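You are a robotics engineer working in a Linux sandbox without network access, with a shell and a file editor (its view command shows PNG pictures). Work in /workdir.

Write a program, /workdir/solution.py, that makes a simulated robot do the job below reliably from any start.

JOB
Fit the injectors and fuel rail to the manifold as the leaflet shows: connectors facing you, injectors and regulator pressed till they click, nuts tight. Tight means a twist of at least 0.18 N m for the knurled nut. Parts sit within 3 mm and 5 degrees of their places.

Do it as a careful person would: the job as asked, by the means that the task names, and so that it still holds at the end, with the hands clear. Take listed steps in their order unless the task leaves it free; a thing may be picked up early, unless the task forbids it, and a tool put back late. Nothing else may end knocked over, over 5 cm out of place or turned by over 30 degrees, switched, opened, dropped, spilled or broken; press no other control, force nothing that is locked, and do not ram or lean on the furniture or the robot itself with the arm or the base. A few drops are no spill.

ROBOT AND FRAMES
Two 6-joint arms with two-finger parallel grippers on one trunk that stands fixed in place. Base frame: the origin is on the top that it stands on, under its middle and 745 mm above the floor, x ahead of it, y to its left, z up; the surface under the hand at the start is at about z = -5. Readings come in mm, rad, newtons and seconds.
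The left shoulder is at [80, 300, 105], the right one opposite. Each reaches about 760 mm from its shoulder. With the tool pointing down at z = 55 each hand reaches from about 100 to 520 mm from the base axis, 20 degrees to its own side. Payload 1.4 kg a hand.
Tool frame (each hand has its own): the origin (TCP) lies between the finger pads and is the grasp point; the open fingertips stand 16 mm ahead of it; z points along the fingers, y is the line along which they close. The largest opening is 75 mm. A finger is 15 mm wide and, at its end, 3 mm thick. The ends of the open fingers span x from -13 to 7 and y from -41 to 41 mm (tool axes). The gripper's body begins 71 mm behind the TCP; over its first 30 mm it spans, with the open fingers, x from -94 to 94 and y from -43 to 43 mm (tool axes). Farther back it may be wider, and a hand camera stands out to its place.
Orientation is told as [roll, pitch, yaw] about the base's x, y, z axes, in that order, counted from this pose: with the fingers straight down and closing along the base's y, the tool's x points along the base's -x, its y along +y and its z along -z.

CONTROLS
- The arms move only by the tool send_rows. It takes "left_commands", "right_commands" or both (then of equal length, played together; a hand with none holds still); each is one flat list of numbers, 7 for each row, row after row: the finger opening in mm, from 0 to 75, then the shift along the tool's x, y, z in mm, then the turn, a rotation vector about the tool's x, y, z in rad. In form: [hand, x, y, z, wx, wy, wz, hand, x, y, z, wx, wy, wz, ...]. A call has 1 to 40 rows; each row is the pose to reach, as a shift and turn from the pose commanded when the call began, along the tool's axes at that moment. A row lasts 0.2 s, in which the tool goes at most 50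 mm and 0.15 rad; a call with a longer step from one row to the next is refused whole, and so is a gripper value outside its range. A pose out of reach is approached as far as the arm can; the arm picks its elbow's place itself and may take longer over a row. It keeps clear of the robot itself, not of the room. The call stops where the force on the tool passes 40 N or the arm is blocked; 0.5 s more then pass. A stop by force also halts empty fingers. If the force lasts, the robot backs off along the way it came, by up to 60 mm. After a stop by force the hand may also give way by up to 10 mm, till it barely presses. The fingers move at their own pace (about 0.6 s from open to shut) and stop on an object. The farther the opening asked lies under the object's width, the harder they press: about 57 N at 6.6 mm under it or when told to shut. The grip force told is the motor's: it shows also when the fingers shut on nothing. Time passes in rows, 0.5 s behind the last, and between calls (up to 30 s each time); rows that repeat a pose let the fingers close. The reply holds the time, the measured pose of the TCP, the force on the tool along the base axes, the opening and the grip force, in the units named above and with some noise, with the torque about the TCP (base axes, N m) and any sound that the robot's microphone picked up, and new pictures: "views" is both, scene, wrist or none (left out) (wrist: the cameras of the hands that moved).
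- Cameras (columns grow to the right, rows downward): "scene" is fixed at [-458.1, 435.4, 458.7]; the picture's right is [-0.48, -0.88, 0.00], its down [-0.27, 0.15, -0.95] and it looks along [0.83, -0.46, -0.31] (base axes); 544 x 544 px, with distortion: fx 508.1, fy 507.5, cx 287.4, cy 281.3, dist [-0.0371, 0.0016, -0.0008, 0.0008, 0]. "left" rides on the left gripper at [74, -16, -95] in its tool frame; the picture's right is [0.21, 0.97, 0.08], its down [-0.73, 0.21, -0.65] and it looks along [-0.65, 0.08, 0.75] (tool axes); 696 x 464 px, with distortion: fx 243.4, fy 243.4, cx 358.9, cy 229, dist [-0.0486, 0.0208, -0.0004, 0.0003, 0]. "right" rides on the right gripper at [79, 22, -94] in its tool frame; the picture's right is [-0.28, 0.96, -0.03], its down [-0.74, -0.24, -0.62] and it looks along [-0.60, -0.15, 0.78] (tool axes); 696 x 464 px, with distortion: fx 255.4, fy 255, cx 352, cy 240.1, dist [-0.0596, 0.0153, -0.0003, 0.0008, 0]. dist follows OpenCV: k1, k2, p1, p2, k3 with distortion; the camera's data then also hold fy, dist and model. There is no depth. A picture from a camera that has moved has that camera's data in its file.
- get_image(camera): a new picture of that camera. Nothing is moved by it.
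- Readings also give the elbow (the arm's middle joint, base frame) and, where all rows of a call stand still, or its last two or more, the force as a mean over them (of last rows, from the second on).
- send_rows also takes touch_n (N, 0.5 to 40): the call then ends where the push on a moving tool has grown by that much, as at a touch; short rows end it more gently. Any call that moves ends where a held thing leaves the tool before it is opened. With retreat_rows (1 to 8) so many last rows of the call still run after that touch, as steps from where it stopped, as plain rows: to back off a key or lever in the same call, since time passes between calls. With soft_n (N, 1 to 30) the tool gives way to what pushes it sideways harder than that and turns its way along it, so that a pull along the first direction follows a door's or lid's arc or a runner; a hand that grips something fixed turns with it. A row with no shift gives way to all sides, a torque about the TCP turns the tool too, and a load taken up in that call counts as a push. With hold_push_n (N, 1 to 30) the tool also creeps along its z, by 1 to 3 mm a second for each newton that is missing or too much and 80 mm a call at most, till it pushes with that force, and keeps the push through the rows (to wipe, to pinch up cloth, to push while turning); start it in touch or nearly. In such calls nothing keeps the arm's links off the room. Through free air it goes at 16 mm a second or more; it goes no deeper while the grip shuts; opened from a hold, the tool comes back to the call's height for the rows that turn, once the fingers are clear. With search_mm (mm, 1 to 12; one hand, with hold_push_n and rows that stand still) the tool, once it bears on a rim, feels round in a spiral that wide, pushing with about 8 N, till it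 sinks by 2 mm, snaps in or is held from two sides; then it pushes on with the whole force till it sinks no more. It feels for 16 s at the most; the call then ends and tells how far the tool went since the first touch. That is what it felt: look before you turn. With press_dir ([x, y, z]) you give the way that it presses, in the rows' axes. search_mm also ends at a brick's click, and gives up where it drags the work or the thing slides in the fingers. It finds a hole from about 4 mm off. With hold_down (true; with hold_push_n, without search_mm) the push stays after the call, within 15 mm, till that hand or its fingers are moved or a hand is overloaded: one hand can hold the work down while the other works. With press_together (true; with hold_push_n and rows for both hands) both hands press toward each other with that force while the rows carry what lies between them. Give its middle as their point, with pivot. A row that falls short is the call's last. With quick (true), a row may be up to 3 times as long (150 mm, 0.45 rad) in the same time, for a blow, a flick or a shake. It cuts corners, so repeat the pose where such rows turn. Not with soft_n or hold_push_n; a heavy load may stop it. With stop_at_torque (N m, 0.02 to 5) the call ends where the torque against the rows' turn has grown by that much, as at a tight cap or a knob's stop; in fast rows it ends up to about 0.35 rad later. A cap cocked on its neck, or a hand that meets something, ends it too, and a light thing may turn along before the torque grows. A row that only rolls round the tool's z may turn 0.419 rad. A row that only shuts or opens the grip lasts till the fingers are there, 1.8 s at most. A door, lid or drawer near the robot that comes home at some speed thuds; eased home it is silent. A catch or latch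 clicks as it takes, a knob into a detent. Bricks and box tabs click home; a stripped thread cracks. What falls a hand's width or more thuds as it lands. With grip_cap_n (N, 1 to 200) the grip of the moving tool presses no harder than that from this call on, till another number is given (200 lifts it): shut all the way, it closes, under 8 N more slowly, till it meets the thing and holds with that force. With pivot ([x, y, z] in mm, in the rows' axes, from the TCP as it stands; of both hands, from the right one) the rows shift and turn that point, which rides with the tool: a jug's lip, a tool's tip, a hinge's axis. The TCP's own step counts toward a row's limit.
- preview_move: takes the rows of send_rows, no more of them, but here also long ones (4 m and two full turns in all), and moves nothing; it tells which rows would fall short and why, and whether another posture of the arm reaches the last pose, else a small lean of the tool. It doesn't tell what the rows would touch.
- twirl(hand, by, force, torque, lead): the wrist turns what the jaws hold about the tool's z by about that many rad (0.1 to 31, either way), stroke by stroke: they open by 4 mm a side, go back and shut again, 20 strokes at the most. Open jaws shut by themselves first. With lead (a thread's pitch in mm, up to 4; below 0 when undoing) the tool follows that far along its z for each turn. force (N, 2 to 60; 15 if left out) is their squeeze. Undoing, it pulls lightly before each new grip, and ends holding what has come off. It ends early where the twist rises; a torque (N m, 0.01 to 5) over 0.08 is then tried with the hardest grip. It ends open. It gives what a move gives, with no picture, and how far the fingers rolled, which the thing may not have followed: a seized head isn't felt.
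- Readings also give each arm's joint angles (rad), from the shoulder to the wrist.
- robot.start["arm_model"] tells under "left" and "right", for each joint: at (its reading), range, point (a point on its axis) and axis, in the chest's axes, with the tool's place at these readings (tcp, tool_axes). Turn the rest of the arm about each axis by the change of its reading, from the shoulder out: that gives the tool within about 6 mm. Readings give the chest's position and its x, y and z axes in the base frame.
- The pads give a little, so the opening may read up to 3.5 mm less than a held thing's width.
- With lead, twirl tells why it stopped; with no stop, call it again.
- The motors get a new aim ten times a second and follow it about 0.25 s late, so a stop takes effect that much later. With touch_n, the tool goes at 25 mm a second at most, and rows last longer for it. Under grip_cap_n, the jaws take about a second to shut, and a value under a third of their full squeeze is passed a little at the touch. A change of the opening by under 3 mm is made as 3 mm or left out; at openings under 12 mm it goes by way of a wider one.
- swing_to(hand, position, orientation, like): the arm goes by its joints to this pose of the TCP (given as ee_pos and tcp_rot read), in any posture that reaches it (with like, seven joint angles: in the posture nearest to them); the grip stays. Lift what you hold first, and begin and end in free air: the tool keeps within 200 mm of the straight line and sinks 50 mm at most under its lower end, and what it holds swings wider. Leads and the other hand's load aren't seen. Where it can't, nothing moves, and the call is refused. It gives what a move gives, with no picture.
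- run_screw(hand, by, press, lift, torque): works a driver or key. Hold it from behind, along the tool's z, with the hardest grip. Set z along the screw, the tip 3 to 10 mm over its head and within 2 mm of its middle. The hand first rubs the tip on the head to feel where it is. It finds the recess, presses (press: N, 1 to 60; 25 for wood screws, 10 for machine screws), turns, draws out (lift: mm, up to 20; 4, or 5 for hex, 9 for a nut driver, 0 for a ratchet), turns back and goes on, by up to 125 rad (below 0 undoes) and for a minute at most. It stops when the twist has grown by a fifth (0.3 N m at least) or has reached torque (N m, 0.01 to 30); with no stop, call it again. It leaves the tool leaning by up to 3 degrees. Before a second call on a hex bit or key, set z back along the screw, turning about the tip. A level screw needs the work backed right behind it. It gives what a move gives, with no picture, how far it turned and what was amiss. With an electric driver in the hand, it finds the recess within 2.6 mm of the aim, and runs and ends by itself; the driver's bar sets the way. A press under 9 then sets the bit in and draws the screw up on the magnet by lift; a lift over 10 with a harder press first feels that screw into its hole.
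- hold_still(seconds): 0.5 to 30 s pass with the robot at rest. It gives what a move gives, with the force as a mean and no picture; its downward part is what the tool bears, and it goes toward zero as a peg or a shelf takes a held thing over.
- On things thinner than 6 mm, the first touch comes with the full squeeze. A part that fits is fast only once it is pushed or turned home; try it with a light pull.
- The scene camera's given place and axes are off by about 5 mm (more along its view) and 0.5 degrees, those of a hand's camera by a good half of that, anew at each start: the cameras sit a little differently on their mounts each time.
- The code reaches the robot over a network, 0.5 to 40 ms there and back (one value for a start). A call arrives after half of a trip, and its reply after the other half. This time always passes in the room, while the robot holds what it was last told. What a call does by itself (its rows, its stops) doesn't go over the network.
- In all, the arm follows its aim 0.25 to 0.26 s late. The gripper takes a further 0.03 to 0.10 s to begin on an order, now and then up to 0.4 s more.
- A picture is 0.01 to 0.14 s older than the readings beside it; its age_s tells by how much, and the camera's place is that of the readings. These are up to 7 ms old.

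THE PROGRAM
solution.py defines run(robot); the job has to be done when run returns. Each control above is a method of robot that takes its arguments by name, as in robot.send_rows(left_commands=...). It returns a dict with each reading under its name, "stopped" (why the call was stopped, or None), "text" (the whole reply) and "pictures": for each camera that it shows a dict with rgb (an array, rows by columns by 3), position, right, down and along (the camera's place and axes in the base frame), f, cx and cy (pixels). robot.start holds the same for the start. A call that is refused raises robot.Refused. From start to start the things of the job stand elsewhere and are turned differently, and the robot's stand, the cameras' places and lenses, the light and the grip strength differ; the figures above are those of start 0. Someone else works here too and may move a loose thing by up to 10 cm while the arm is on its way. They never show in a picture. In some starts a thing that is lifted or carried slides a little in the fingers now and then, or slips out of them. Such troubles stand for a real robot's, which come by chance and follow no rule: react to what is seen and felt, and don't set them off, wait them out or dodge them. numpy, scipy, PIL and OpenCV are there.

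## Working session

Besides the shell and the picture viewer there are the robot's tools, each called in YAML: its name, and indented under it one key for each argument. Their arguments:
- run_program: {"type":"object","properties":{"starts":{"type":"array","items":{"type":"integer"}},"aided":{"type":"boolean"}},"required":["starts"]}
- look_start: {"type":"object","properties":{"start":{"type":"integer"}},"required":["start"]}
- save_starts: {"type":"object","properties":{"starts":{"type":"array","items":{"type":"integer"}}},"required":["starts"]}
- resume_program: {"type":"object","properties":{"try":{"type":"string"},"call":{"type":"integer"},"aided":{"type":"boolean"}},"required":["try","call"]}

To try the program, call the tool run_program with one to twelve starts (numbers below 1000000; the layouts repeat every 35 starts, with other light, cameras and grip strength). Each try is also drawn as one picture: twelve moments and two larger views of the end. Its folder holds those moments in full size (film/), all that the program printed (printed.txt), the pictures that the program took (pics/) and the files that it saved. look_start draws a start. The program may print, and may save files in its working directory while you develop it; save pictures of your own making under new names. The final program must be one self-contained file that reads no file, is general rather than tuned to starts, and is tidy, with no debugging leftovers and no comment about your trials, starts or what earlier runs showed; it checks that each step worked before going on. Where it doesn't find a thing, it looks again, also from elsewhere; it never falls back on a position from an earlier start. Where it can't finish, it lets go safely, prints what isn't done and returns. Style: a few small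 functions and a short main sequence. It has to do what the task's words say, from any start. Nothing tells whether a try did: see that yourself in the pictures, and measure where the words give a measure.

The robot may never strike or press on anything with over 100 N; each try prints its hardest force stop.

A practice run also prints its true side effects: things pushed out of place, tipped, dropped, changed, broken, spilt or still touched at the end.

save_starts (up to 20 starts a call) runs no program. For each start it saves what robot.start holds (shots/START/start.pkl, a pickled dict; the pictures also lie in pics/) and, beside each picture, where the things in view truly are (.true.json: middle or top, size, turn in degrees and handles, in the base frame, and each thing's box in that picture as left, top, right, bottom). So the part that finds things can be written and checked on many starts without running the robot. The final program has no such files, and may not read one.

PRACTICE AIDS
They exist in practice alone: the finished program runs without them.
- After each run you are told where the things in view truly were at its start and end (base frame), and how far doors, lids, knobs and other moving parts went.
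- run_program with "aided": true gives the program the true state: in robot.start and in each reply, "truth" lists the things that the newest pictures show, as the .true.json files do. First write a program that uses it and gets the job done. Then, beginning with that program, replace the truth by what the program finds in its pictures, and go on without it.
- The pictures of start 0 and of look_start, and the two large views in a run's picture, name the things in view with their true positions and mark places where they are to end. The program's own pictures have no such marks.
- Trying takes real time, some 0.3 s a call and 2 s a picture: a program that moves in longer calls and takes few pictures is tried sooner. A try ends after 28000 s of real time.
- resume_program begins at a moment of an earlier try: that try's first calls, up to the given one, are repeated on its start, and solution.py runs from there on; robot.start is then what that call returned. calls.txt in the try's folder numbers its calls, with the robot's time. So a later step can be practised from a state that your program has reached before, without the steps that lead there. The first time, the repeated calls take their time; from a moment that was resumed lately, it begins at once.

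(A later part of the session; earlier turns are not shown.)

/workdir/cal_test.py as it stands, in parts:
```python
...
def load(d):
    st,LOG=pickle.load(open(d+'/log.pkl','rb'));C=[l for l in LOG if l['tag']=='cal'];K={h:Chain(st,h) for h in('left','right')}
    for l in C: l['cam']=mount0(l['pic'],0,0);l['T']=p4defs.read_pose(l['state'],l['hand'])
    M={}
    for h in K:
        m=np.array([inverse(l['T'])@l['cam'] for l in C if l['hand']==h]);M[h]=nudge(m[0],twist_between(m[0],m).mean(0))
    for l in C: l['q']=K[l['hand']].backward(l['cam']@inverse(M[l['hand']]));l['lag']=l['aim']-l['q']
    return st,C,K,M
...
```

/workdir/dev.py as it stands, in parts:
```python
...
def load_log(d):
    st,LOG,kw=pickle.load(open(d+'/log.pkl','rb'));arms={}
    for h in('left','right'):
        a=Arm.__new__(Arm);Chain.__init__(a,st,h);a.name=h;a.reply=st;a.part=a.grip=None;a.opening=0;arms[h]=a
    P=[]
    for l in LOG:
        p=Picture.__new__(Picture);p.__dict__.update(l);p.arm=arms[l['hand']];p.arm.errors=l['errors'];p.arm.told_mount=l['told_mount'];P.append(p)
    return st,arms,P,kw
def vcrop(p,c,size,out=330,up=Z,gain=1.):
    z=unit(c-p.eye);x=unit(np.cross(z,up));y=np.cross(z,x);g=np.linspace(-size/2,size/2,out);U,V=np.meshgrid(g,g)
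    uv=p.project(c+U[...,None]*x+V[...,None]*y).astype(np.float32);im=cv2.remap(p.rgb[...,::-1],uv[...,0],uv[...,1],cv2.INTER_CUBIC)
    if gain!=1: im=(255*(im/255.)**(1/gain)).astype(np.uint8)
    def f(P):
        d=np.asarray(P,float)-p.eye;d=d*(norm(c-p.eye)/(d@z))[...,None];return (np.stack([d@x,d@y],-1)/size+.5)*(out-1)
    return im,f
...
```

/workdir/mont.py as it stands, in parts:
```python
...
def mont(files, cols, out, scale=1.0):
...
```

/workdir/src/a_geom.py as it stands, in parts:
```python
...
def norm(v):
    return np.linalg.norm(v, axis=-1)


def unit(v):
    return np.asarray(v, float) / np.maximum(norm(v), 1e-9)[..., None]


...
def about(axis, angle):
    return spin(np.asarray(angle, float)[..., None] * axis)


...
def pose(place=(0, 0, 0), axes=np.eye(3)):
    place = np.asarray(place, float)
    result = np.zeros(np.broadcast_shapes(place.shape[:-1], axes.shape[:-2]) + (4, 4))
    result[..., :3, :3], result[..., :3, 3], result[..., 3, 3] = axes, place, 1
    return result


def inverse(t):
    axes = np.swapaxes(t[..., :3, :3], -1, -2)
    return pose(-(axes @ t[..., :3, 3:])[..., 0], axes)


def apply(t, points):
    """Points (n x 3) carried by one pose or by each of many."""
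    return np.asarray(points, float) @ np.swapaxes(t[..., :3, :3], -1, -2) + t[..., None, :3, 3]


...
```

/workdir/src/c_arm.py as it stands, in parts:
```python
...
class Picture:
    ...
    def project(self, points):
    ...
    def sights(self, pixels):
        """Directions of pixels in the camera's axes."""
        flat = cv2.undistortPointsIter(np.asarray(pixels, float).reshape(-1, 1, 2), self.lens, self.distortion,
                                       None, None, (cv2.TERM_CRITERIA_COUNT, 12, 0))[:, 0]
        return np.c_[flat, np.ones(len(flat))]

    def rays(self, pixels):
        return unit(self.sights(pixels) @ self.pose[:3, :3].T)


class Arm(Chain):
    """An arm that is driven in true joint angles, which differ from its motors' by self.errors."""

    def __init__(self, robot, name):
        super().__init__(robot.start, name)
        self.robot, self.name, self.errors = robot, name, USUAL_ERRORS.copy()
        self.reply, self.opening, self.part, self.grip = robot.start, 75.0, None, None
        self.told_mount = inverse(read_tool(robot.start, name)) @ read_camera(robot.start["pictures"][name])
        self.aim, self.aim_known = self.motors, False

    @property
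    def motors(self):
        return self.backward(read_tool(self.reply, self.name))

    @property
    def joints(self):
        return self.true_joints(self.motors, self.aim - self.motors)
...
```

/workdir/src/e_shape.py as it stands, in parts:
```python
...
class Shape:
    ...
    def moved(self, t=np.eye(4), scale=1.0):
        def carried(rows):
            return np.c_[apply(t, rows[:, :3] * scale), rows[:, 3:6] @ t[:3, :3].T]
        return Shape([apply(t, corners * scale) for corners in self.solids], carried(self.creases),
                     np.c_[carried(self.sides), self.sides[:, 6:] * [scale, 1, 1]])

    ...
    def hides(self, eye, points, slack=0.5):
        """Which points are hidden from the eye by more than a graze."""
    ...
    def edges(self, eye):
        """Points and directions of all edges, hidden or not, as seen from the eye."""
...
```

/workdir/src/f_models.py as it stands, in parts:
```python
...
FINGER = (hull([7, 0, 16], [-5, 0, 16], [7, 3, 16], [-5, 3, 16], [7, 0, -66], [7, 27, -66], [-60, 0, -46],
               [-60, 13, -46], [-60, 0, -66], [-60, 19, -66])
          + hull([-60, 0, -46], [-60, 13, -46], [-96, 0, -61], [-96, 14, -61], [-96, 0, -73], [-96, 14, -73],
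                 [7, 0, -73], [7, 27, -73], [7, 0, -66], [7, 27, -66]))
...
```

```bash
cd /workdir && cat src/d_cal.py src/e_shape.py src/f_models.py dbg.py dev.py p6.py g1.py err1.py
```

```text
# ---------------------------------------------------------------- self-calibration

# Motor angles from which a hand camera sees its half of the bench; both arms use them, mirrored.
SURVEY = np.array([
    [0.47, 0.35, 1.47, 1.37, 0.80, 1.17], [0.51, 0.39, 1.25, 1.04, 0.85, 1.77], [-0.25, 0.26, 1.25, 1.44, 0.95, 1.83],
    [-0.39, 0.37, 1.46, 1.34, 0.78, 1.40], [0.35, -0.50, 2.17, 0.92, 0.99, 1.89], [-0.70, -0.80, 2.31, 1.16, 0.90, 1.89],
    [-0.65, -0.28, 1.99, 1.17, 0.81, 1.45], [-0.55, -0.18, 1.70, 1.40, 1.37, 0.28], [-0.16, -0.65, 2.20, 1.40, 2.40, -0.56],
    [0.14, -0.16, 1.99, 1.35, 2.25, -1.85], [0.18, 0.20, 1.61, 1.43, 2.28, -1.39], [-0.03, 0.33, 1.34, 1.27, 1.98, -1.81],
    [0.66, -0.42, 2.12, 1.36, 2.36, -1.53], [0.92, 0.16, 1.73, 1.43, 2.40, -1.53], [0.60, 0.10, 1.40, 1.45, 1.57, 0.00],
    [0.10, 0.10, 1.40, 1.45, 1.57, 0.00]])
PARK = np.array([-0.3, -0.6, 1.9, 1.3, 1.57, 0.0])


def survey(arms):
    """Lifts both hands clear, and has each take pictures of its half of the bench."""
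    for arm in arms:
        arm.glide([arm.aim - [0, 0.25, 0, 0, 0, 0]], opening=0)
        arm.recall_aim()
        arm.glide([PARK])
    pictures = []
    for arm in arms:
        for aim in SURVEY:
            arm.glide([aim], speed=40, rest=1)
            pictures.append(arm.look())
        arm.glide([PARK])
    return pictures


def features(picture):
    grey = cv2.createCLAHE(2, (6, 4)).apply(cv2.cvtColor(picture.rgb, cv2.COLOR_RGB2GRAY))
    points, looks = cv2.SIFT_create(2000, contrastThreshold=0.015).detectAndCompute(grey, None)
    return picture.sights(np.array([p.pt for p in points]) - 0.25), np.sqrt(looks / looks.sum(1, keepdims=True))


def matches(pictures):
    """Pairs of picture numbers, and the directions in which both see one point."""
    found, pairs = [features(p) for p in pictures], []
    for i, j in itertools.combinations(range(len(pictures)), 2):
        if pictures[i].pose[:3, 2] @ pictures[j].pose[:3, 2] < 0.3:
            continue
        alike = found[i][1] @ found[j][1].T
        mate, best = alike.argmax(1), alike.max(1)
        good = alike.argmax(0)[mate] == np.arange(len(mate))
        alike[np.arange(len(mate)), mate] = 0
        good &= (1 - best < 0.6 * (1 - alike.max(1))) & (norm(found[i][0] - found[j][0][mate]) > 0.02)
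        a, b = found[i][0][good], found[j][0][mate[good]]
        if len(a) >= 15:
            mask = cv2.findEssentialMat(a[:, :2], b[:, :2], np.eye(3), cv2.USAC_ACCURATE, 0.999, 0.004)[1]
            kept = np.flatnonzero(mask) if mask is not None and mask.sum() >= 12 else []
            pairs += [np.r_[i, j, a[k], b[k]] for k in kept[::len(kept) // 60 + 1]]
    pairs = np.array(pairs)
    return pairs[:, 0].astype(int), pairs[:, 1].astype(int), pairs[:, 2:5], pairs[:, 5:]


def calibrate(arms, pictures):
    """Sets the arms' errors so that rays to matched points meet. Returns those points."""
    i, j, a, b = matches(pictures)
    motors, lags = np.array([p.motors for p in pictures]), np.array([p.lag for p in pictures])

    def rays(x):
        poses = np.zeros((len(pictures), 4, 4))
        for arm, part in zip(arms, x.reshape(2, -1)):
            arm.errors, own = USUAL_ERRORS + ERROR_SPREAD * part, [p.arm is arm for p in pictures]
            poses[own] = arm.tool_at(arm.true_joints(motors[own], lags[own])) @ arm.mount
        return (poses[i, :3, 3], poses[j, :3, 3] - poses[i, :3, 3],
                np.einsum("nab,nb->na", poses[i, :3, :3], a), np.einsum("nab,nb->na", poses[j, :3, :3], b))

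    def misses(x):
        _, baseline, u, v = rays(x)
        across = np.cross(baseline, u)
        return 250 * (across * v).sum(1) / np.hypot(norm(across), norm(np.cross(baseline, v)))

    def residuals(x, scale):
        miss = misses(x) / scale
        return np.r_[np.sign(miss) * scale * np.sqrt(np.log1p(miss ** 2)) / 2, x]

    x = np.zeros(2 * len(USUAL_ERRORS))
    for scale in (10, 2, 0.6):
        x = least_squares(residuals, x, args=(scale,), method="lm", ftol=1e-5).x
    if np.median(abs(misses(x))) > 1:
        raise Unfinished("the cameras could not be calibrated")
    eye, baseline, u, v = rays(x)
    for picture in pictures:
        picture.locate()
    normal = np.cross(u, v)
    points = eye + u * ((np.cross(baseline, v) * normal).sum(1) / norm(normal) ** 2)[:, None]
    return points[(abs(misses(x)) < 1) & (norm(np.cross(unit(u), unit(v))) > 0.2)]


# ---------------------------------------------------------------- shapes

class Shape:
    """Convex solids, with the creases and round sides that show as edges in a picture."""

    def __init__(self, solids=(), creases=(), sides=()):
        self.solids = list(solids)                      # the corners of each
        self.creases = np.reshape(creases, (-1, 6))     # point, direction
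        self.sides = np.reshape(sides, (-1, 9))         # point on the axis, axis, radius, slope, left or right

    def __add__(self, other):
        return Shape(self.solids + other.solids, np.vstack([self.creases, other.creases]),
                     np.vstack([self.sides, other.sides]))

    def moved(self, t=np.eye(4), scale=1.0):
        def carried(rows):
            return np.c_[apply(t, rows[:, :3] * scale), rows[:, 3:6] @ t[:3, :3].T]
        return Shape([apply(t, corners * scale) for corners in self.solids], carried(self.creases),
                     np.c_[carried(self.sides), self.sides[:, 6:] * [scale, 1, 1]])

    def faces(self):
        return [np.unique(ConvexHull(corners).equations.round(5), axis=0) for corners in self.solids]

    def distance(self, points):
        """How far points lie outside the shape (negative inside)."""
        return np.min([(points @ face[:, :3].T + face[:, 3]).max(-1) for face in self.faces], axis=0)

    def hides(self, eye, points, slack=0.5):
        """Which points are hidden from the eye by more than a graze."""
        hidden = np.zeros(len(points), bool)
        for face in self.faces:
            start, rate = face[:, :3] @ eye + face[:, 3] + slack, (points - eye) @ face[:, :3].T
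            crossing = -start / np.where(abs(rate) < 1e-9, 1e-9, rate)
            hidden |= np.where(rate < 0, crossing, 0).max(1) < np.where(rate >= 0, crossing, 1).min(1, initial=1)
        return hidden

    def edges(self, eye):
        """Points and directions of all edges, hidden or not, as seen from the eye."""
        centre, axis, (radius, slope, hand) = self.sides[:, :3], self.sides[:, 3:6], self.sides[:, 6:].T
        along = ((eye - centre) * axis).sum(1)
        across = eye - centre - along[:, None] * axis
        cosine = np.clip((radius + slope * along) / np.maximum(norm(across), 1e-6), -1, 1)[:, None]
        out = cosine * unit(across) + hand[:, None] * np.sqrt(1 - cosine ** 2) * np.cross(axis, unit(across))
        points = np.where(abs(cosine) < 1, centre + radius[:, None] * out, centre)
        return np.vstack([self.creases[:, :3], points]), np.vstack([self.creases[:, 3:], axis + slope[:, None] * out])

    def skin(self, spacing):
        """Points on the surface, about so far apart."""
        points = []
        for corners in self.solids:
            for a, b, c in corners[ConvexHull(corners).simplices]:
                n = int(2 * norm(np.array([a - b, b - c, c - a])).max() / spacing) + 2
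                u, v = np.triu_indices(n + 1)
                points.append(a + np.outer(u / n, b - a) + np.outer(1 - v / n, c - a))
        points = np.vstack(self.solids + points)
        points = points[self.distance(points) > -0.5]
        return points[np.unique(np.round(points / spacing), axis=0, return_index=True)[1]]


def circle(count):
    angle = (np.arange(count) + 0.5) * 2 * np.pi / count
    return np.c_[np.cos(angle), np.sin(angle), np.zeros(count)]


def ring(radius, z, at=(0, 0)):
    """A circular crease."""
    out = circle(4 * int(3 + radius / 2))
    return Shape(creases=np.c_[out * radius + [*at, z], np.cross(Z, out)])


def line(a, b, spacing=4.0):
    """A straight crease."""
    count = max(2, round(norm(np.subtract(b, a)) / spacing))
    return Shape(creases=np.c_[np.linspace(a, b, 2 * count + 1)[1::2], np.tile(unit(np.subtract(b, a)), (count, 1))])


def rod(radius, z0, z1, at=(0, 0), top=None, rims=(True, True)):
    """An upright cylinder, or a cone if the top has another radius."""
    top = radius if top is None else top
    count = max(2, int(min(abs(z1 - z0) / 2, 8 + abs(z1 - z0) / 8)))
    sides = [[*at, z0 + (z1 - z0) * f, *Z, radius + (top - radius) * f, (top - radius) / (z1 - z0), hand]
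             for f in (np.arange(count) + 0.5) / count for hand in (-1, 1)]
    shape = Shape([np.vstack([circle(20) * radius + [*at, z0], circle(20) * top + [*at, z1]])], sides=sides)
    return sum((ring(r, z, at) for r, z, shows in zip((radius, top), (z0, z1), rims) if shows), shape)


def box(low, high, spacing=4.0):
    corners = np.array(list(itertools.product(*zip(low, high))), float)
    return sum((line(a, b, spacing) for a, b in itertools.combinations(corners, 2) if (a != b).sum() == 1), Shape([corners]))


def hull(*corners):
    return Shape([np.array(corners, float)])


# The gripper in its tool frame: the finger on the +y side when shut, and the body.
FINGER = (hull([7, 0, 16], [-5, 0, 16], [7, 3, 16], [-5, 3, 16], [7, 0, -66], [7, 27, -66], [-60, 0, -46],
               [-60, 13, -46], [-60, 0, -66], [-60, 19, -66])
          + hull([-60, 0, -46], [-60, 13, -46], [-96, 0, -61], [-96, 14, -61], [-96, 0, -73], [-96, 14, -73],
                 [7, 0, -73], [7, 27, -73], [7, 0, -66], [7, 27, -66]))
PALM = (box([-94, -43, -92], [0, 43, -66]) + rod(30, -170, -92, (-44, 0)) + box([-96, -16, -118], [-70, 16, -92]))

import pickle,time
OUT=open('out.txt','w')
def log(*a): print(*a,file=OUT,flush=True)
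np.set_printoptions(suppress=True,linewidth=200,precision=2)
def slim(r): return {k:v for k,v in r.items() if k!='pictures'}
LOG=[]
def keep(p,tag,**kw):
    LOG.append(dict(tag=tag,hand=p.arm.name,errors=p.arm.errors.copy(),told_mount=p.arm.told_mount,**{k:v for k,v in p.__dict__.items() if k in('rgb','opening','lens','distortion','motors','lag','pose','tool','joints')},**kw));return p
def dump(robot,**kw): pickle.dump((slim(robot.start),LOG,kw),open('log.pkl','wb'))
import glob,pickle,sys,json,time,os
for _f in sorted(glob.glob('/workdir/src/*.py')): exec(compile(open(_f).read(),_f,'exec'))
from mont import mont
np.set_printoptions(suppress=True,linewidth=200,precision=2)
class FakeRobot:
    def __init__(s,st): s.start=st
def load_log(d):
    st,LOG,kw=pickle.load(open(d+'/log.pkl','rb'));arms={}
    for h in('left','right'):
        a=Arm.__new__(Arm);Chain.__init__(a,st,h);a.name=h;a.reply=st;a.part=a.grip=None;a.opening=0;arms[h]=a
    P=[]
    for l in LOG:
        p=Picture.__new__(Picture);p.__dict__.update(l);p.arm=arms[l['hand']];p.arm.errors=l['errors'];p.arm.told_mount=l['told_mount'];P.append(p)
    return st,arms,P,kw
def vcrop(p,c,size,out=330,up=Z,gain=1.):
    z=unit(c-p.eye);x=unit(np.cross(z,up));y=np.cross(z,x);g=np.linspace(-size/2,size/2,out);U,V=np.meshgrid(g,g)
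    uv=p.project(c+U[...,None]*x+V[...,None]*y).astype(np.float32);im=cv2.remap(p.rgb[...,::-1],uv[...,0],uv[...,1],cv2.INTER_CUBIC)
    if gain!=1: im=(255*(im/255.)**(1/gain)).astype(np.uint8)
    def f(P):
        d=np.asarray(P,float)-p.eye;d=d*(norm(c-p.eye)/(d@z))[...,None];return (np.stack([d@x,d@y],-1)/size+.5)*(out-1)
    return im,f
def dline(im,a,b,col): cv2.line(im,tuple((np.clip(a,-2e3,2e3)*16).astype(int)),tuple((np.clip(b,-2e3,2e3)*16).astype(int)),col,1,cv2.LINE_AA,4)
def wire(im,f,shape,T,col):
    for c in shape.solids:
        h=ConvexHull(c);uv=f(apply(T,c))
        for k,s in enumerate(h.simplices):
            for m,nb in enumerate(h.neighbors[k]):
                if nb>k and h.equations[k,:3]@h.equations[nb,:3]<.9: a,b=np.delete(s,m);dline(im,uv[a],uv[b],col)
ERR1={'left': [0.03034241070982638, -0.011877177018395893, -0.006410776539681758, -0.02889959928527072, 0.005585162361397436, -0.00021776779163670305, -0.0030401701886720502, -0.00020151030211201305, -9.060559780267087e-05, -0.0013900774685863737, 9.451628503020463e-05, -0.0014654770685644052, 0.0, 0.000787757501412819, 0.0006956526254445724, 0.0038013054500697125, 0.013229493417104375, 0.0, -4.486311398583965, 1.8470193188872006, -1.5348130393503143, -0.0024595236415152493, -0.0008641834428594721, -0.00045344768430572824, -0.07786334613245541, 1.5675631758988793, 0.47968820719745686], 'right': [-0.044403460420372916, -0.007499033049960091, -0.008334011191180222, 0.0472320168085424, -0.03654715929707744, 0.039736630682197994, -0.003516949233938367, -0.0007478912389257599, -0.00023450083649405264, -0.0009191775261486362, -0.00041255864676575786, -0.001587771178690937, 0.0, 0.0008066896910319476, 0.0005366322837641885, 0.00679315801421246, 0.01497266766836972, 0.0, -4.2275274121476, -2.4190007227058983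, -6.865106666564074, 0.0033038824506190323, -0.0017219203230497166, 0.0011680203266549699, 0.07786334613245512, -1.56757211978123, -0.4796882071974568]}
def run(robot):
    arms=[Arm(robot,h) for h in('left','right')];L,R=arms;rng=np.random.default_rng(0)
    for arm in arms:
        arm.errors=np.array(ERR1[arm.name]);arm.glide([arm.aim - [0, 0.25, 0, 0, 0, 0]], opening=0);arm.recall_aim();arm.glide([PARK])
    box=lambda xs,ys,zs:[[x,y,z] for x in xs for y in ys for z in zs]
    H=np.array([[0,0,16],[0,0,-10]]+box([-60,0],[-25,25],[-30])+box([-94,-44,10],[-45,0,45],[-65,-110,-170])+box([50,95],[-35,0,35],[-75,-115]))
    def free(a,q):
        P=apply(a.tool_at(q),H).reshape(-1,3)
        return not((a.margin(q)<.05).any() or P[:,2].min()<100 or (P[:,0]>500).any() or norm(P[:,:2]).min()<100 or ((P[:,0]>340)&(P[:,2]<165)).any())
    n=0;got=[]
    for lp,yaw,pit in(([285,135,215],-1.2,-.95),([270,150,200],-1.4,-1.3)):
      T=pose(lp,about(Z,yaw)@about(Y,pit)@DOWN);log(L.margin(L.joints_for(T)));L.glide([L.motors_for(L.joints_for(T))],rest=1);cam=L.tool@L.mount;k=0
      for _ in range(20000):
        c=apply(cam,[unit([rng.uniform(-.8,.8),rng.uniform(-.55,-.3),1])*rng.uniform(200,270)])[0];T=pose(c,Rotation.random(random_state=rng).as_matrix())@pose([20,0,50]);q=R.joints_for(T)
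        if R.margin(q)<.08: continue
        view=unit(apply(inverse(T),[cam[:3,3]])[0]);path=np.linspace(PARK,q,10)
        if any(view@g>.93 for g in got) or not free(R,path) or norm(apply(R.tool_at(path),H).reshape(-1,1,3)-apply(L.tool,H)).min()<55: continue
        R.glide([R.motors_for(q)],opening=75 if n%3 else 20,rest=3);keep(L.look(),'grip',other=R.tool,w=R.width,omount=R.mount);R.glide([PARK]);got.append(view);n+=1;k+=1
        if k==7:break
    log('grip',n)
    dump(robot)
from dev import *
st,arms,P,kw=load_log('runs/010_start1');ims=[]
for k in (5,8,7,4,2,0):
    p=P[k];T=p.other;im,f=vcrop(p,apply(T,[[-15,0,-70]])[0],260,600,-T[:3,2],1.7)
    e=apply(inverse(T),[p.eye])[0];sg=np.sign(e[1])
    wire(im,f,FINGER,T@np.diag([1,sg,1,1])@pose([0,p.w/2,0]),(0,255,0));wire(im,f,PALM,T,(0,255,255))
    wire(im,f,box([-12,-12,-22],[12,12,2]),T@p.omount,(255,0,255))
    ims.append(im)
mont(ims,3,'v/a.png')
ERR1={'left': [0.03034241070982638, -0.011877177018395893, -0.006410776539681758, -0.02889959928527072, 0.005585162361397436, -0.00021776779163670305, -0.0030401701886720502, -0.00020151030211201305, -9.060559780267087e-05, -0.0013900774685863737, 9.451628503020463e-05, -0.0014654770685644052, 0.0, 0.000787757501412819, 0.0006956526254445724, 0.0038013054500697125, 0.013229493417104375, 0.0, -4.486311398583965, 1.8470193188872006, -1.5348130393503143, -0.0024595236415152493, -0.0008641834428594721, -0.00045344768430572824, -0.07786334613245541, 1.5675631758988793, 0.47968820719745686], 'right': [-0.044403460420372916, -0.007499033049960091, -0.008334011191180222, 0.0472320168085424, -0.03654715929707744, 0.039736630682197994, -0.003516949233938367, -0.0007478912389257599, -0.00023450083649405264, -0.0009191775261486362, -0.00041255864676575786, -0.001587771178690937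, 0.0, 0.0008066896910319476, 0.0005366322837641885, 0.00679315801421246, 0.01497266766836972, 0.0, -4.2275274121476, -2.4190007227058983, -6.865106666564074, 0.0033038824506190323, -0.0017219203230497166, 0.0011680203266549699, 0.07786334613245512, -1.56757211978123, -0.4796882071974568]}
```

View /workdir/start0/pics/000_scene.png

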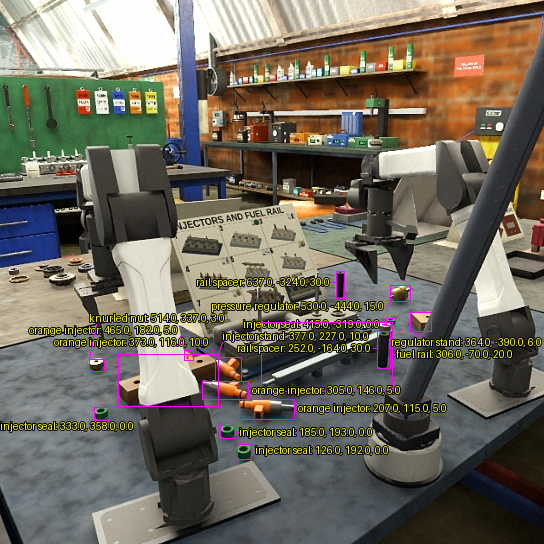

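```bash
cd /workdir && cat mont.py p5.py && ls runs runs/009_start1 && python -c "
import json
d=json.load(open('shots/1/pics/000_scene.true.json'));print(json.dumps(d)[:2500])"; nproc; free -m
```

```text
import sys, cv2, numpy as np
def mont(files, cols, out, scale=1.0):
    ims=[cv2.imread(f) if isinstance(f,str) else f for f in files]
    ims=[cv2.resize(i,None,fx=scale,fy=scale,interpolation=cv2.INTER_AREA if scale<1 else cv2.INTER_CUBIC) for i in ims]
    h=max(i.shape[0] for i in ims); w=max(i.shape[1] for i in ims)
    rows=(len(ims)+cols-1)//cols
    M=np.zeros((rows*h,cols*w,3),np.uint8)
    for k,i in enumerate(ims):
        M[k//cols*h:k//cols*h+i.shape[0],k%cols*w:k%cols*w+i.shape[1]]=i
    cv2.imwrite(out,M)
if __name__=='__main__':
    mont(sys.argv[4:],int(sys.argv[2]),sys.argv[1],float(sys.argv[3]))
def run(robot):
    arms=[Arm(robot,h) for h in('left','right')];L,R=arms
    pics=survey(arms);pts=calibrate(arms,pics)
    for p in pics: keep(p,'cal')
    truth=robot.start['truth'];rng=np.random.default_rng(0)
    box=lambda xs,ys,zs:[[x,y,z] for x in xs for y in ys for z in zs]
    H=np.array([[0,0,16],[0,0,-10]]+box([-60,0],[-25,25],[-30])+box([-94,-44,10],[-45,0,45],[-65,-110,-170])+box([50,95],[-35,0,35],[-75,-115]))
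    def free(a,q):
        P=apply(a.tool_at(q),H).reshape(-1,3)
        if (a.margin(q)<.05).any() or P[:,2].min()<22 or (P[:,0]>520+P[:,2]*.3).any() or norm(P[:,:2]).min()<100 or norm(P[:,:2]-a.base[:2]).min()<85: return False
        if ((abs(P[:,0]-410)<100)&(abs(P[:,1]+35)<190)&(P[:,2]<70)).any(): return False
        for c in([402,33],[424,-112]):
            if ((norm(P[:,:2]-c)<55)&(P[:,2]<165)).any(): return False
        for t in truth:
            c=np.array(t['centre']);d=P[:,:2]-c[:2];u=about(Z,np.radians(t['yaw']))[:2,:2]
            half=np.array(t['size'][:2])/2 if t['tilt']==0 else np.array([45,45])
            if t['name']!='leaflet' and ((abs(d@u)<half+35).all(1)&(P[:,2]<t['foot_top_z'][1]+22)).any(): return False
        return True
    def shoot(a,target,n,tag,dist=(95,150),zmax=200):
        got=[]
        for _ in range(12000):
            d=unit(np.r_[rng.normal(size=2),rng.uniform(-1.5,-.25)]);eye=target-d*rng.uniform(*dist)
            if any(d@g>.9 for g in got): continue
            v=unit([rng.uniform(-.6,.6),rng.uniform(-.6,-.25),1]);Rc=about(d,rng.uniform(0,6.3))@Rotation.align_vectors([d],[v])[0].as_matrix()
            T=pose(eye,Rc)@inverse(a.mount);q=a.joints_for(T)
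            if a.margin(q)<.08 or not free(a,q[None]): continue
            up=q-[0,.42,0,0,0,0];via=home
            if not free(a,np.r_[np.linspace(up,q,8),np.linspace(via,up,12)]): continue
            a.glide(a.motors_for(np.array([up,q])),rest=1);keep(a.look(),tag);a.glide(a.motors_for(np.array([up,via])));got.append(d)
            if len(got)==n:break
        log(tag,len(got))
    home=np.array([.3,-.2,1.6,1.2,1.57,0])
    R.glide([home])
    for t,n,tag in(([304,-335,16],7,'reg'),([462,-227,3],4,'nut'),([495,-430,30],4,'spacer'),([311,-59,9],4,'inj'),([272,-215,25],7,'railR'),([250,-80,25],6,'railM'),([400,-150,35],7,'manR'),([424,-112,125],4,'stud')): shoot(R,np.array(t,float),n,tag)
    R.glide([PARK]);L.glide([home])
    for t,n,tag in(([223,158,5],7,'inj'),([251,224,1],4,'seal'),([222,70,25],6,'railL'),([365,65,35],6,'manL')): shoot(L,np.array(t,float),n,tag)
    # the right gripper, seen by the left camera
    T=pose([285,125,215],about(Z,-1.0)@about(Y,-.95)@DOWN);L.glide([L.motors_for(L.joints_for(T))],rest=1);cam=L.tool@L.mount
    n=0;got=[]
    for _ in range(20000):
        c=apply(cam,[unit([rng.uniform(-.8,.8),rng.uniform(-.55,-.3),1])*rng.uniform(200,260)])[0];T=pose(c,Rotation.random(random_state=rng).as_matrix())@pose([20,0,50]);q=R.joints_for(T)
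        if R.margin(q)<.08: continue
        view=unit(apply(inverse(T),[cam[:3,3]])[0]);path=np.linspace(PARK,q,10)
        if any(view@g>.93 for g in got) or not free(R,path) or norm(apply(R.tool_at(path),H).reshape(-1,1,3)-apply(L.tool,H)).min()<60: continue
        R.glide([R.motors_for(q)],opening=75 if n%3 else 20,rest=3);keep(L.look(),'grip',other=R.tool,w=R.width,omount=R.mount);R.glide([PARK]);got.append(view);n+=1
        if n==12:break
    log('grip',n)
    dump(robot,pts=pts)
runs:
002_start1
003_start1
004_start1
006_start1
007_start1
008_start15
008_start2
008_start22
008_start7
009_start1
010_start1

runs/009_start1:
calls.txt
film
film.png
log.pkl
out.txt
pics
printed.txt
solution.py
{"time_s": 0.0, "things": [{"name": "injector seal", "centre": [407.0, 311.0, 1.0], "size": [21.0, 21.0, 10.0], "yaw": -155.0, "tilt": 0, "foot_top_z": [-4.0, 6.0]}, {"name": "injector seal", "centre": [186.0, 238.0, 1.0], "size": [21.0, 21.0, 10.0], "yaw": 130.0, "tilt": 0, "foot_top_z": [-4.0, 6.0], "box": [149, 307, 158, 315]}, {"name": "injector seal", "centre": [111.0, -56.0, 1.0], "size": [21.0, 21.0, 10.0], "yaw": -12.0, "tilt": 0, "foot_top_z": [-4.0, 6.0], "box": [167, 359, 178, 368]}, {"name": "injector seal", "centre": [251.0, 224.0, 1.0], "size": [21.0, 21.0, 10.0], "yaw": 132.0, "tilt": 0, "foot_top_z": [-4.0, 6.0], "box": [177, 305, 187, 311]}, {"name": "fuel rail", "centre": [248.0, -72.0, 20.0], "size": [344.0, 54.0, 49.0], "yaw": -80.0, "tilt": 0, "foot_top_z": [-4.0, 45.0], "box": [184, 319, 298, 379]}, {"name": "rail spacer", "centre": [495.0, -430.0, 30.0], "size": [20.0, 20.0, 69.0], "yaw": -70.0, "tilt": 0, "foot_top_z": [-4.0, 64.0], "box": [461, 359, 477, 400]}, {"name": "rail spacer", "centre": [517.0, -23.0, 30.0], "size": [20.0, 20.0, 69.0], "yaw":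 126.0, "tilt": 0, "foot_top_z": [-4.0, 64.0], "box": [334, 292, 343, 311]}, {"name": "orange injector", "centre": [144.0, 318.0, 5.0], "size": [21.0, 35.0, 92.0], "yaw": 10.0, "tilt": 90, "foot_top_z": [-6.0, 17.0], "box": [111, 295, 135, 309]}, {"name": "orange injector", "centre": [107.0, 166.0, 5.0], "size": [21.0, 35.0, 92.0], "yaw": 137.0, "tilt": 90, "foot_top_z": [-6.0, 17.0], "box": [123, 315, 144, 335]}, {"name": "orange injector", "centre": [223.0, 158.0, 5.0], "size": [21.0, 35.0, 92.0], "yaw": 106.0, "tilt": 90, "foot_top_z": [-6.0, 17.0], "box": [166, 310, 202, 325]}, {"name": "orange injector", "centre": [311.0, -59.0, 9.0], "size": [21.0, 35.0, 92.0], "yaw": 177.0, "tilt": 90, "foot_top_z": [-8.0, 25.0], "box": [251, 332, 277, 352]}, {"name": "knurled nut", "centre": [462.0, -227.0, 3.0], "size": [27.0, 27.0, 16.0], "yaw": 24.0, "tilt": 0, "foot_top_z": [-4.0, 11.0], "box": [370, 350, 384, 362]}, {"name": "pressure regulator", "centre": [304.0, -335.0, 16.0], "size": [42.0, 42.0, 60.0], "yaw": 32.0, "tilt": 104, "foot_top_z": [-19.0, 51.0], "box": [327, 378, 363, 403]}, {"name": "injector stand", "centre": [372.0, 261.0, 10.0], "size": [177.0, 42.0, 29.0], "yaw": -43.0, "tilt": 0, "foot_top_z": [-4.0, 25.0], "box": [184, 281, 225, 300]}, {"name": "regulator stand", "centre": [384.0, -275.0, 6.0], "size": [63.0, 63.0, 21.0], "yaw": -67.0, "tilt": 0, "foot_top_z": [-4.0, 1
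2
               total        used        free      shared  buff/cache   available
Mem:            3984         316        3651          13         236        3668
Swap:              0           0           0
```

```bash
cd /workdir && cat > g2.py <<'EOF'
from dev import *
st,arms,P,kw=load_log('runs/009_start1')
import collections;print(collections.Counter(p.tag for p in P))
C=dict(reg=[304,-335,16],nut=[462,-227,3],spacer=[495,-430,30],seal=[251,224,1],stud=[424,-112,125])
ims=[]
for tag,size in (('reg',90),('nut',60),('spacer',100),('stud',80)):
    for p in [p for p in P if p.tag==tag][:3]: ims.append(vcrop(p,np.array(C[tag],float),size,260,gain=1.3)[0])
for p in [p for p in P if p.tag=='inj' and p.hand=='left'][:4]: ims.append(vcrop(p,np.array([223,158,5.]),120,260,gain=1.3)[0])
for p in [p for p in P if p.tag=='seal'][:2]: ims.append(vcrop(p,np.array([251,224,1.]),50,260,gain=1.3)[0])
mont(ims,6,'v/a.png')
ims=[]
for p in [p for p in P if p.tag=='manR'][:3]: ims.append(vcrop(p,np.array([415,-120,40.]),260,520,gain=1.5)[0])
for p in [p for p in P if p.tag=='manL'][:3]: ims.append(vcrop(p,np.array([390,40,40.]),260,520,gain=1.5)[0])
mont(ims,3,'v/b.png')
EOF
python g2.py
```

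```text
Counter({'cal': 32, 'inj': 10, 'railR': 6, 'railM': 6, 'railL': 6, 'reg': 4, 'nut': 4, 'spacer': 4, 'manR': 4, 'stud': 4, 'seal': 4, 'manL': 4})
```

View /workdir/v/a.png

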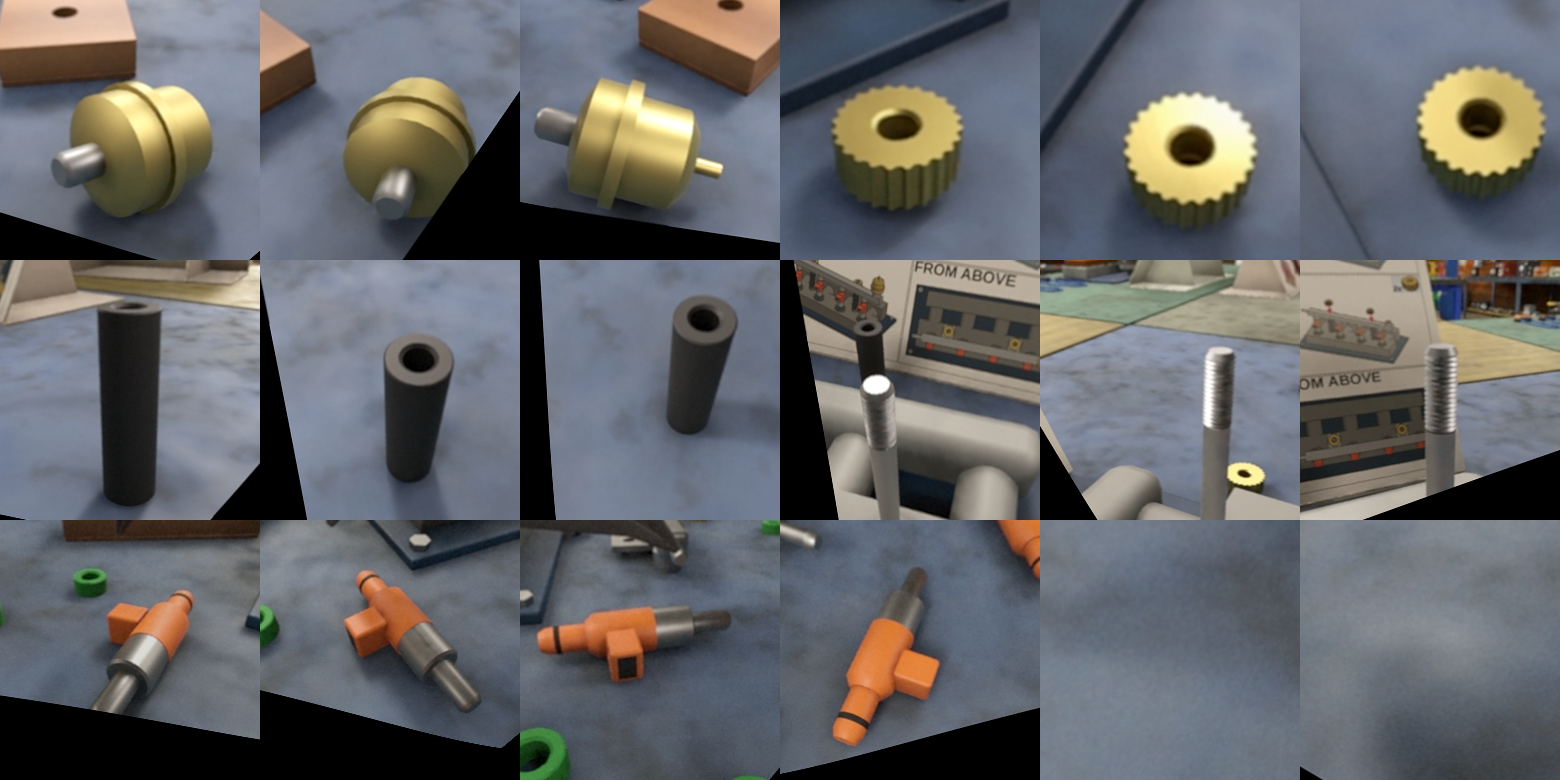

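View /workdir/v/b.png

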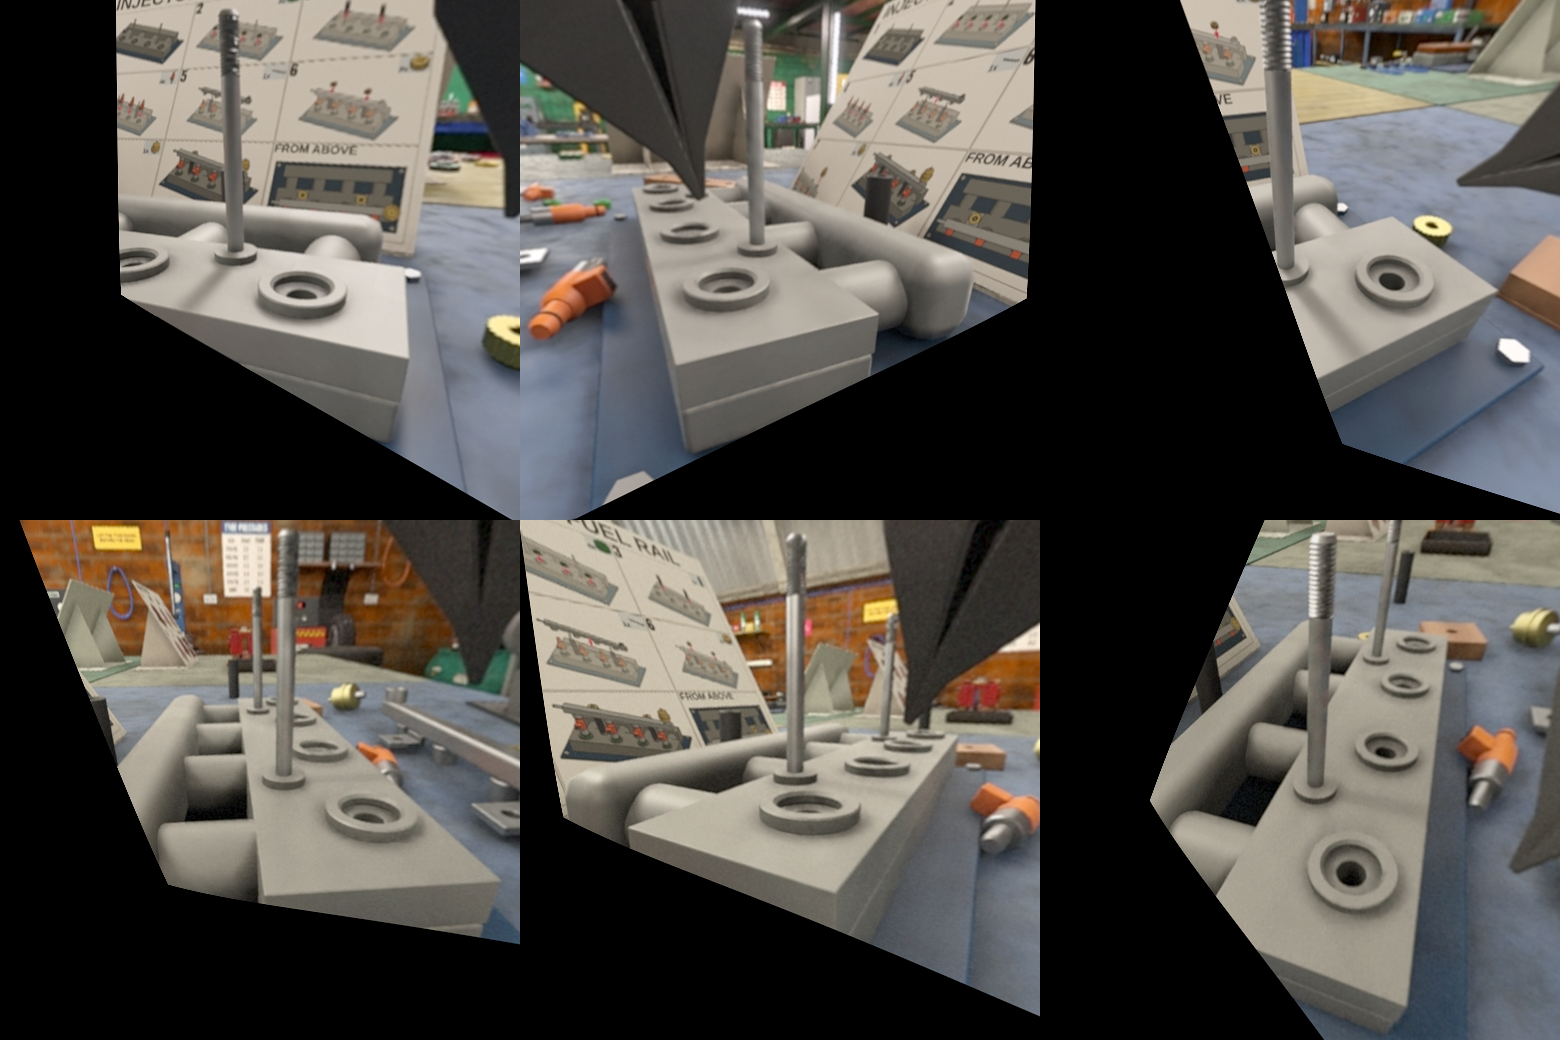

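```bash
cd /workdir && cat > src/g_fit.py <<'EOF'


# ---------------------------------------------------------------- fitting shapes to pictures

def outline(shape, t, picture, screens=()):
    """The edges of a shape that a picture should show: points, pixels, normals and lengths in pixels."""
    eye = apply(inverse(t), [picture.eye])[0]
    points, ways = shape.edges(eye)
    world = apply(t, points)
    pixels = picture.project(world)
    shown = np.flatnonzero(picture.shows(world))
    shown = shown[~shape.hides(eye, points[shown])]
    for screen in screens:
        shown = shown[~screen.hides(picture.eye, world[shown])]
    along = picture.project(world[shown] + 0.2 * ways[shown] @ t[:3, :3].T) - pixels[shown]
    return world[shown], pixels[shown], unit(along[:, ::-1] * [1, -1]), np.minimum(1, 5 * norm(along))


def contrast(picture, pixels, normals, reach):
    """Steps along each normal, and how fast the colour changes there."""
    steps = np.arange(-int(2 * reach) - 2, int(2 * reach) + 3) / 2
    across = pixels[:, None] + steps[:, None] * normals[:, None]
    colours = sum(picture.sample(across + side * normals[:, None, ::-1] * [1, -1]) for side in (-0.7, 0.7)) / 2
    return steps[1:-1], norm(colours[:, 2:] - colours[:, :-2])


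def nearest_edges(picture, pixels, normals, reach):
    """How far along each normal the likeliest edge lies, and how much it counts."""
    steps, change = contrast(picture, pixels, normals, reach)
    before, peak, after = change[:, :-2], change[:, 1:-1], change[:, 2:]
    merit = (peak >= np.maximum(before, after)) * peak / (peak + 2 * FAINT) * np.exp(-(steps[1:-1] / reach) ** 2 * 1.5)
    best = np.arange(len(pixels)), merit.argmax(1)
    before, peak, after = before[best], peak[best], after[best]
    offsets = steps[1:-1][best[1]] + np.clip((after - before) / (4 * (2 * peak - before - after) + 1e-6), -0.25, 0.25)
    return offsets, (merit[best] > 0) * peak ** 2 / (peak ** 2 + FAINT ** 2)


FAINT = 4.0
EOF
python - <<'EOF'
import re
s=open('/workdir/src/c_arm.py').read()
s=s.replace('''    def rays(self, pixels):
        return unit(self.sights(pixels) @ self.pose[:3, :3].T)
''','''    def rays(self, pixels):
        return unit(self.sights(pixels) @ self.pose[:3, :3].T)

    @functools.cached_property
    def lab(self):
        return cv2.GaussianBlur(cv2.cvtColor(self.rgb.astype(np.float32) / 255, cv2.COLOR_RGB2Lab), (0, 0), 0.5)

    def sample(self, pixels):
        flat = pixels.reshape(len(pixels), -1, 2).astype(np.float32)
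        return cv2.remap(self.lab, flat, None, cv2.INTER_CUBIC, borderMode=cv2.BORDER_REPLICATE).reshape(*pixels.shape[:-1], 3)

    def shows(self, points):
        """Which points lie in the picture and not behind the hand's own fingers."""
        pixels = self.project(points)
        height, width = self.rgb.shape[:2]
        inside = (pixels > 4).all(-1) & (pixels < [width - 5, height - 5]).all(-1) & ((points - self.eye) @ self.pose[:3, 2] > 15)
        local = apply(inverse(self.tool), np.vstack([self.eye, points[inside]]))
        inside[inside] = ~fingers(round(self.opening)).hides(local[0], local[1:], slack=-1.5)
        return inside
''')
open('/workdir/src/c_arm.py','w').write(s)
EOF
cat >> src/f_models.py <<'EOF'


@functools.lru_cache(maxsize=None)
def fingers(opening):
    finger = FINGER.moved(pose([0, opening / 2, 0]))
    return finger + finger.moved(np.diag([1.0, -1, 1, 1]))
EOF
cat > tri.py <<'EOF'
# rectified (plane) views to read off dimensions
from dev import *
st,arms,P,kw=load_log('runs/009_start1')
def plane(p,T,xr,yr,res=3.,gain=1.4):
    U,V=np.meshgrid(np.arange(xr[0],xr[1],1/res),np.arange(yr[1],yr[0],-1/res))
    W=apply(T,np.stack([U,V,0*U],-1).reshape(-1,3));uv=p.project(W).reshape(*U.shape,2).astype(np.float32)
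    uv[((W-p.eye)@p.pose[:3,2]<5).reshape(U.shape)]=-9
    im=cv2.remap(p.rgb[...,::-1],uv,None,cv2.INTER_CUBIC);im=(255*(im/255.)**(1/gain)).astype(np.uint8)
    for x in range(int(np.ceil(xr[0]/20))*20,int(xr[1]),20):
        u=int((x-xr[0])*res);im[::6,u]=(0,255,255);cv2.putText(im,str(x),(u+1,10),0,.35,(0,255,255))
    for y in range(int(np.ceil(yr[0]/20))*20,int(yr[1]),20):
        v=min(int((yr[1]-y)*res),len(im)-1);im[v,::6]=(0,255,255);cv2.putText(im,str(y),(0,v-1),0,.35,(0,255,255))
    return im
EOF
cat > g3.py <<'EOF'
from tri import *
M=pose([389,-43,37],about(Z,np.radians(9)))
V=M@pose([0,0,0],about(Z,-np.pi/2))
sc=[]
for k,p in enumerate(P):
    W=apply(M,[[x,y,0] for x in(-30,0,40,90) for y in range(-150,151,30)]);s=p.shows(W)
    sc.append((s*(-(unit(W-p.eye)@Z))/norm(W-p.eye)*250).mean())
o=np.argsort(sc)[::-1][:6];print(o,[P[k].tag for k in o])
mont([plane(P[k],V,(-190,190),(-70,130),2) for k in o],2,'v/a.png')
EOF
python g3.py
```

```text
[20 86 13  4 18 63] ['cal', 'manL', 'cal', 'cal', 'cal', 'stud']
```

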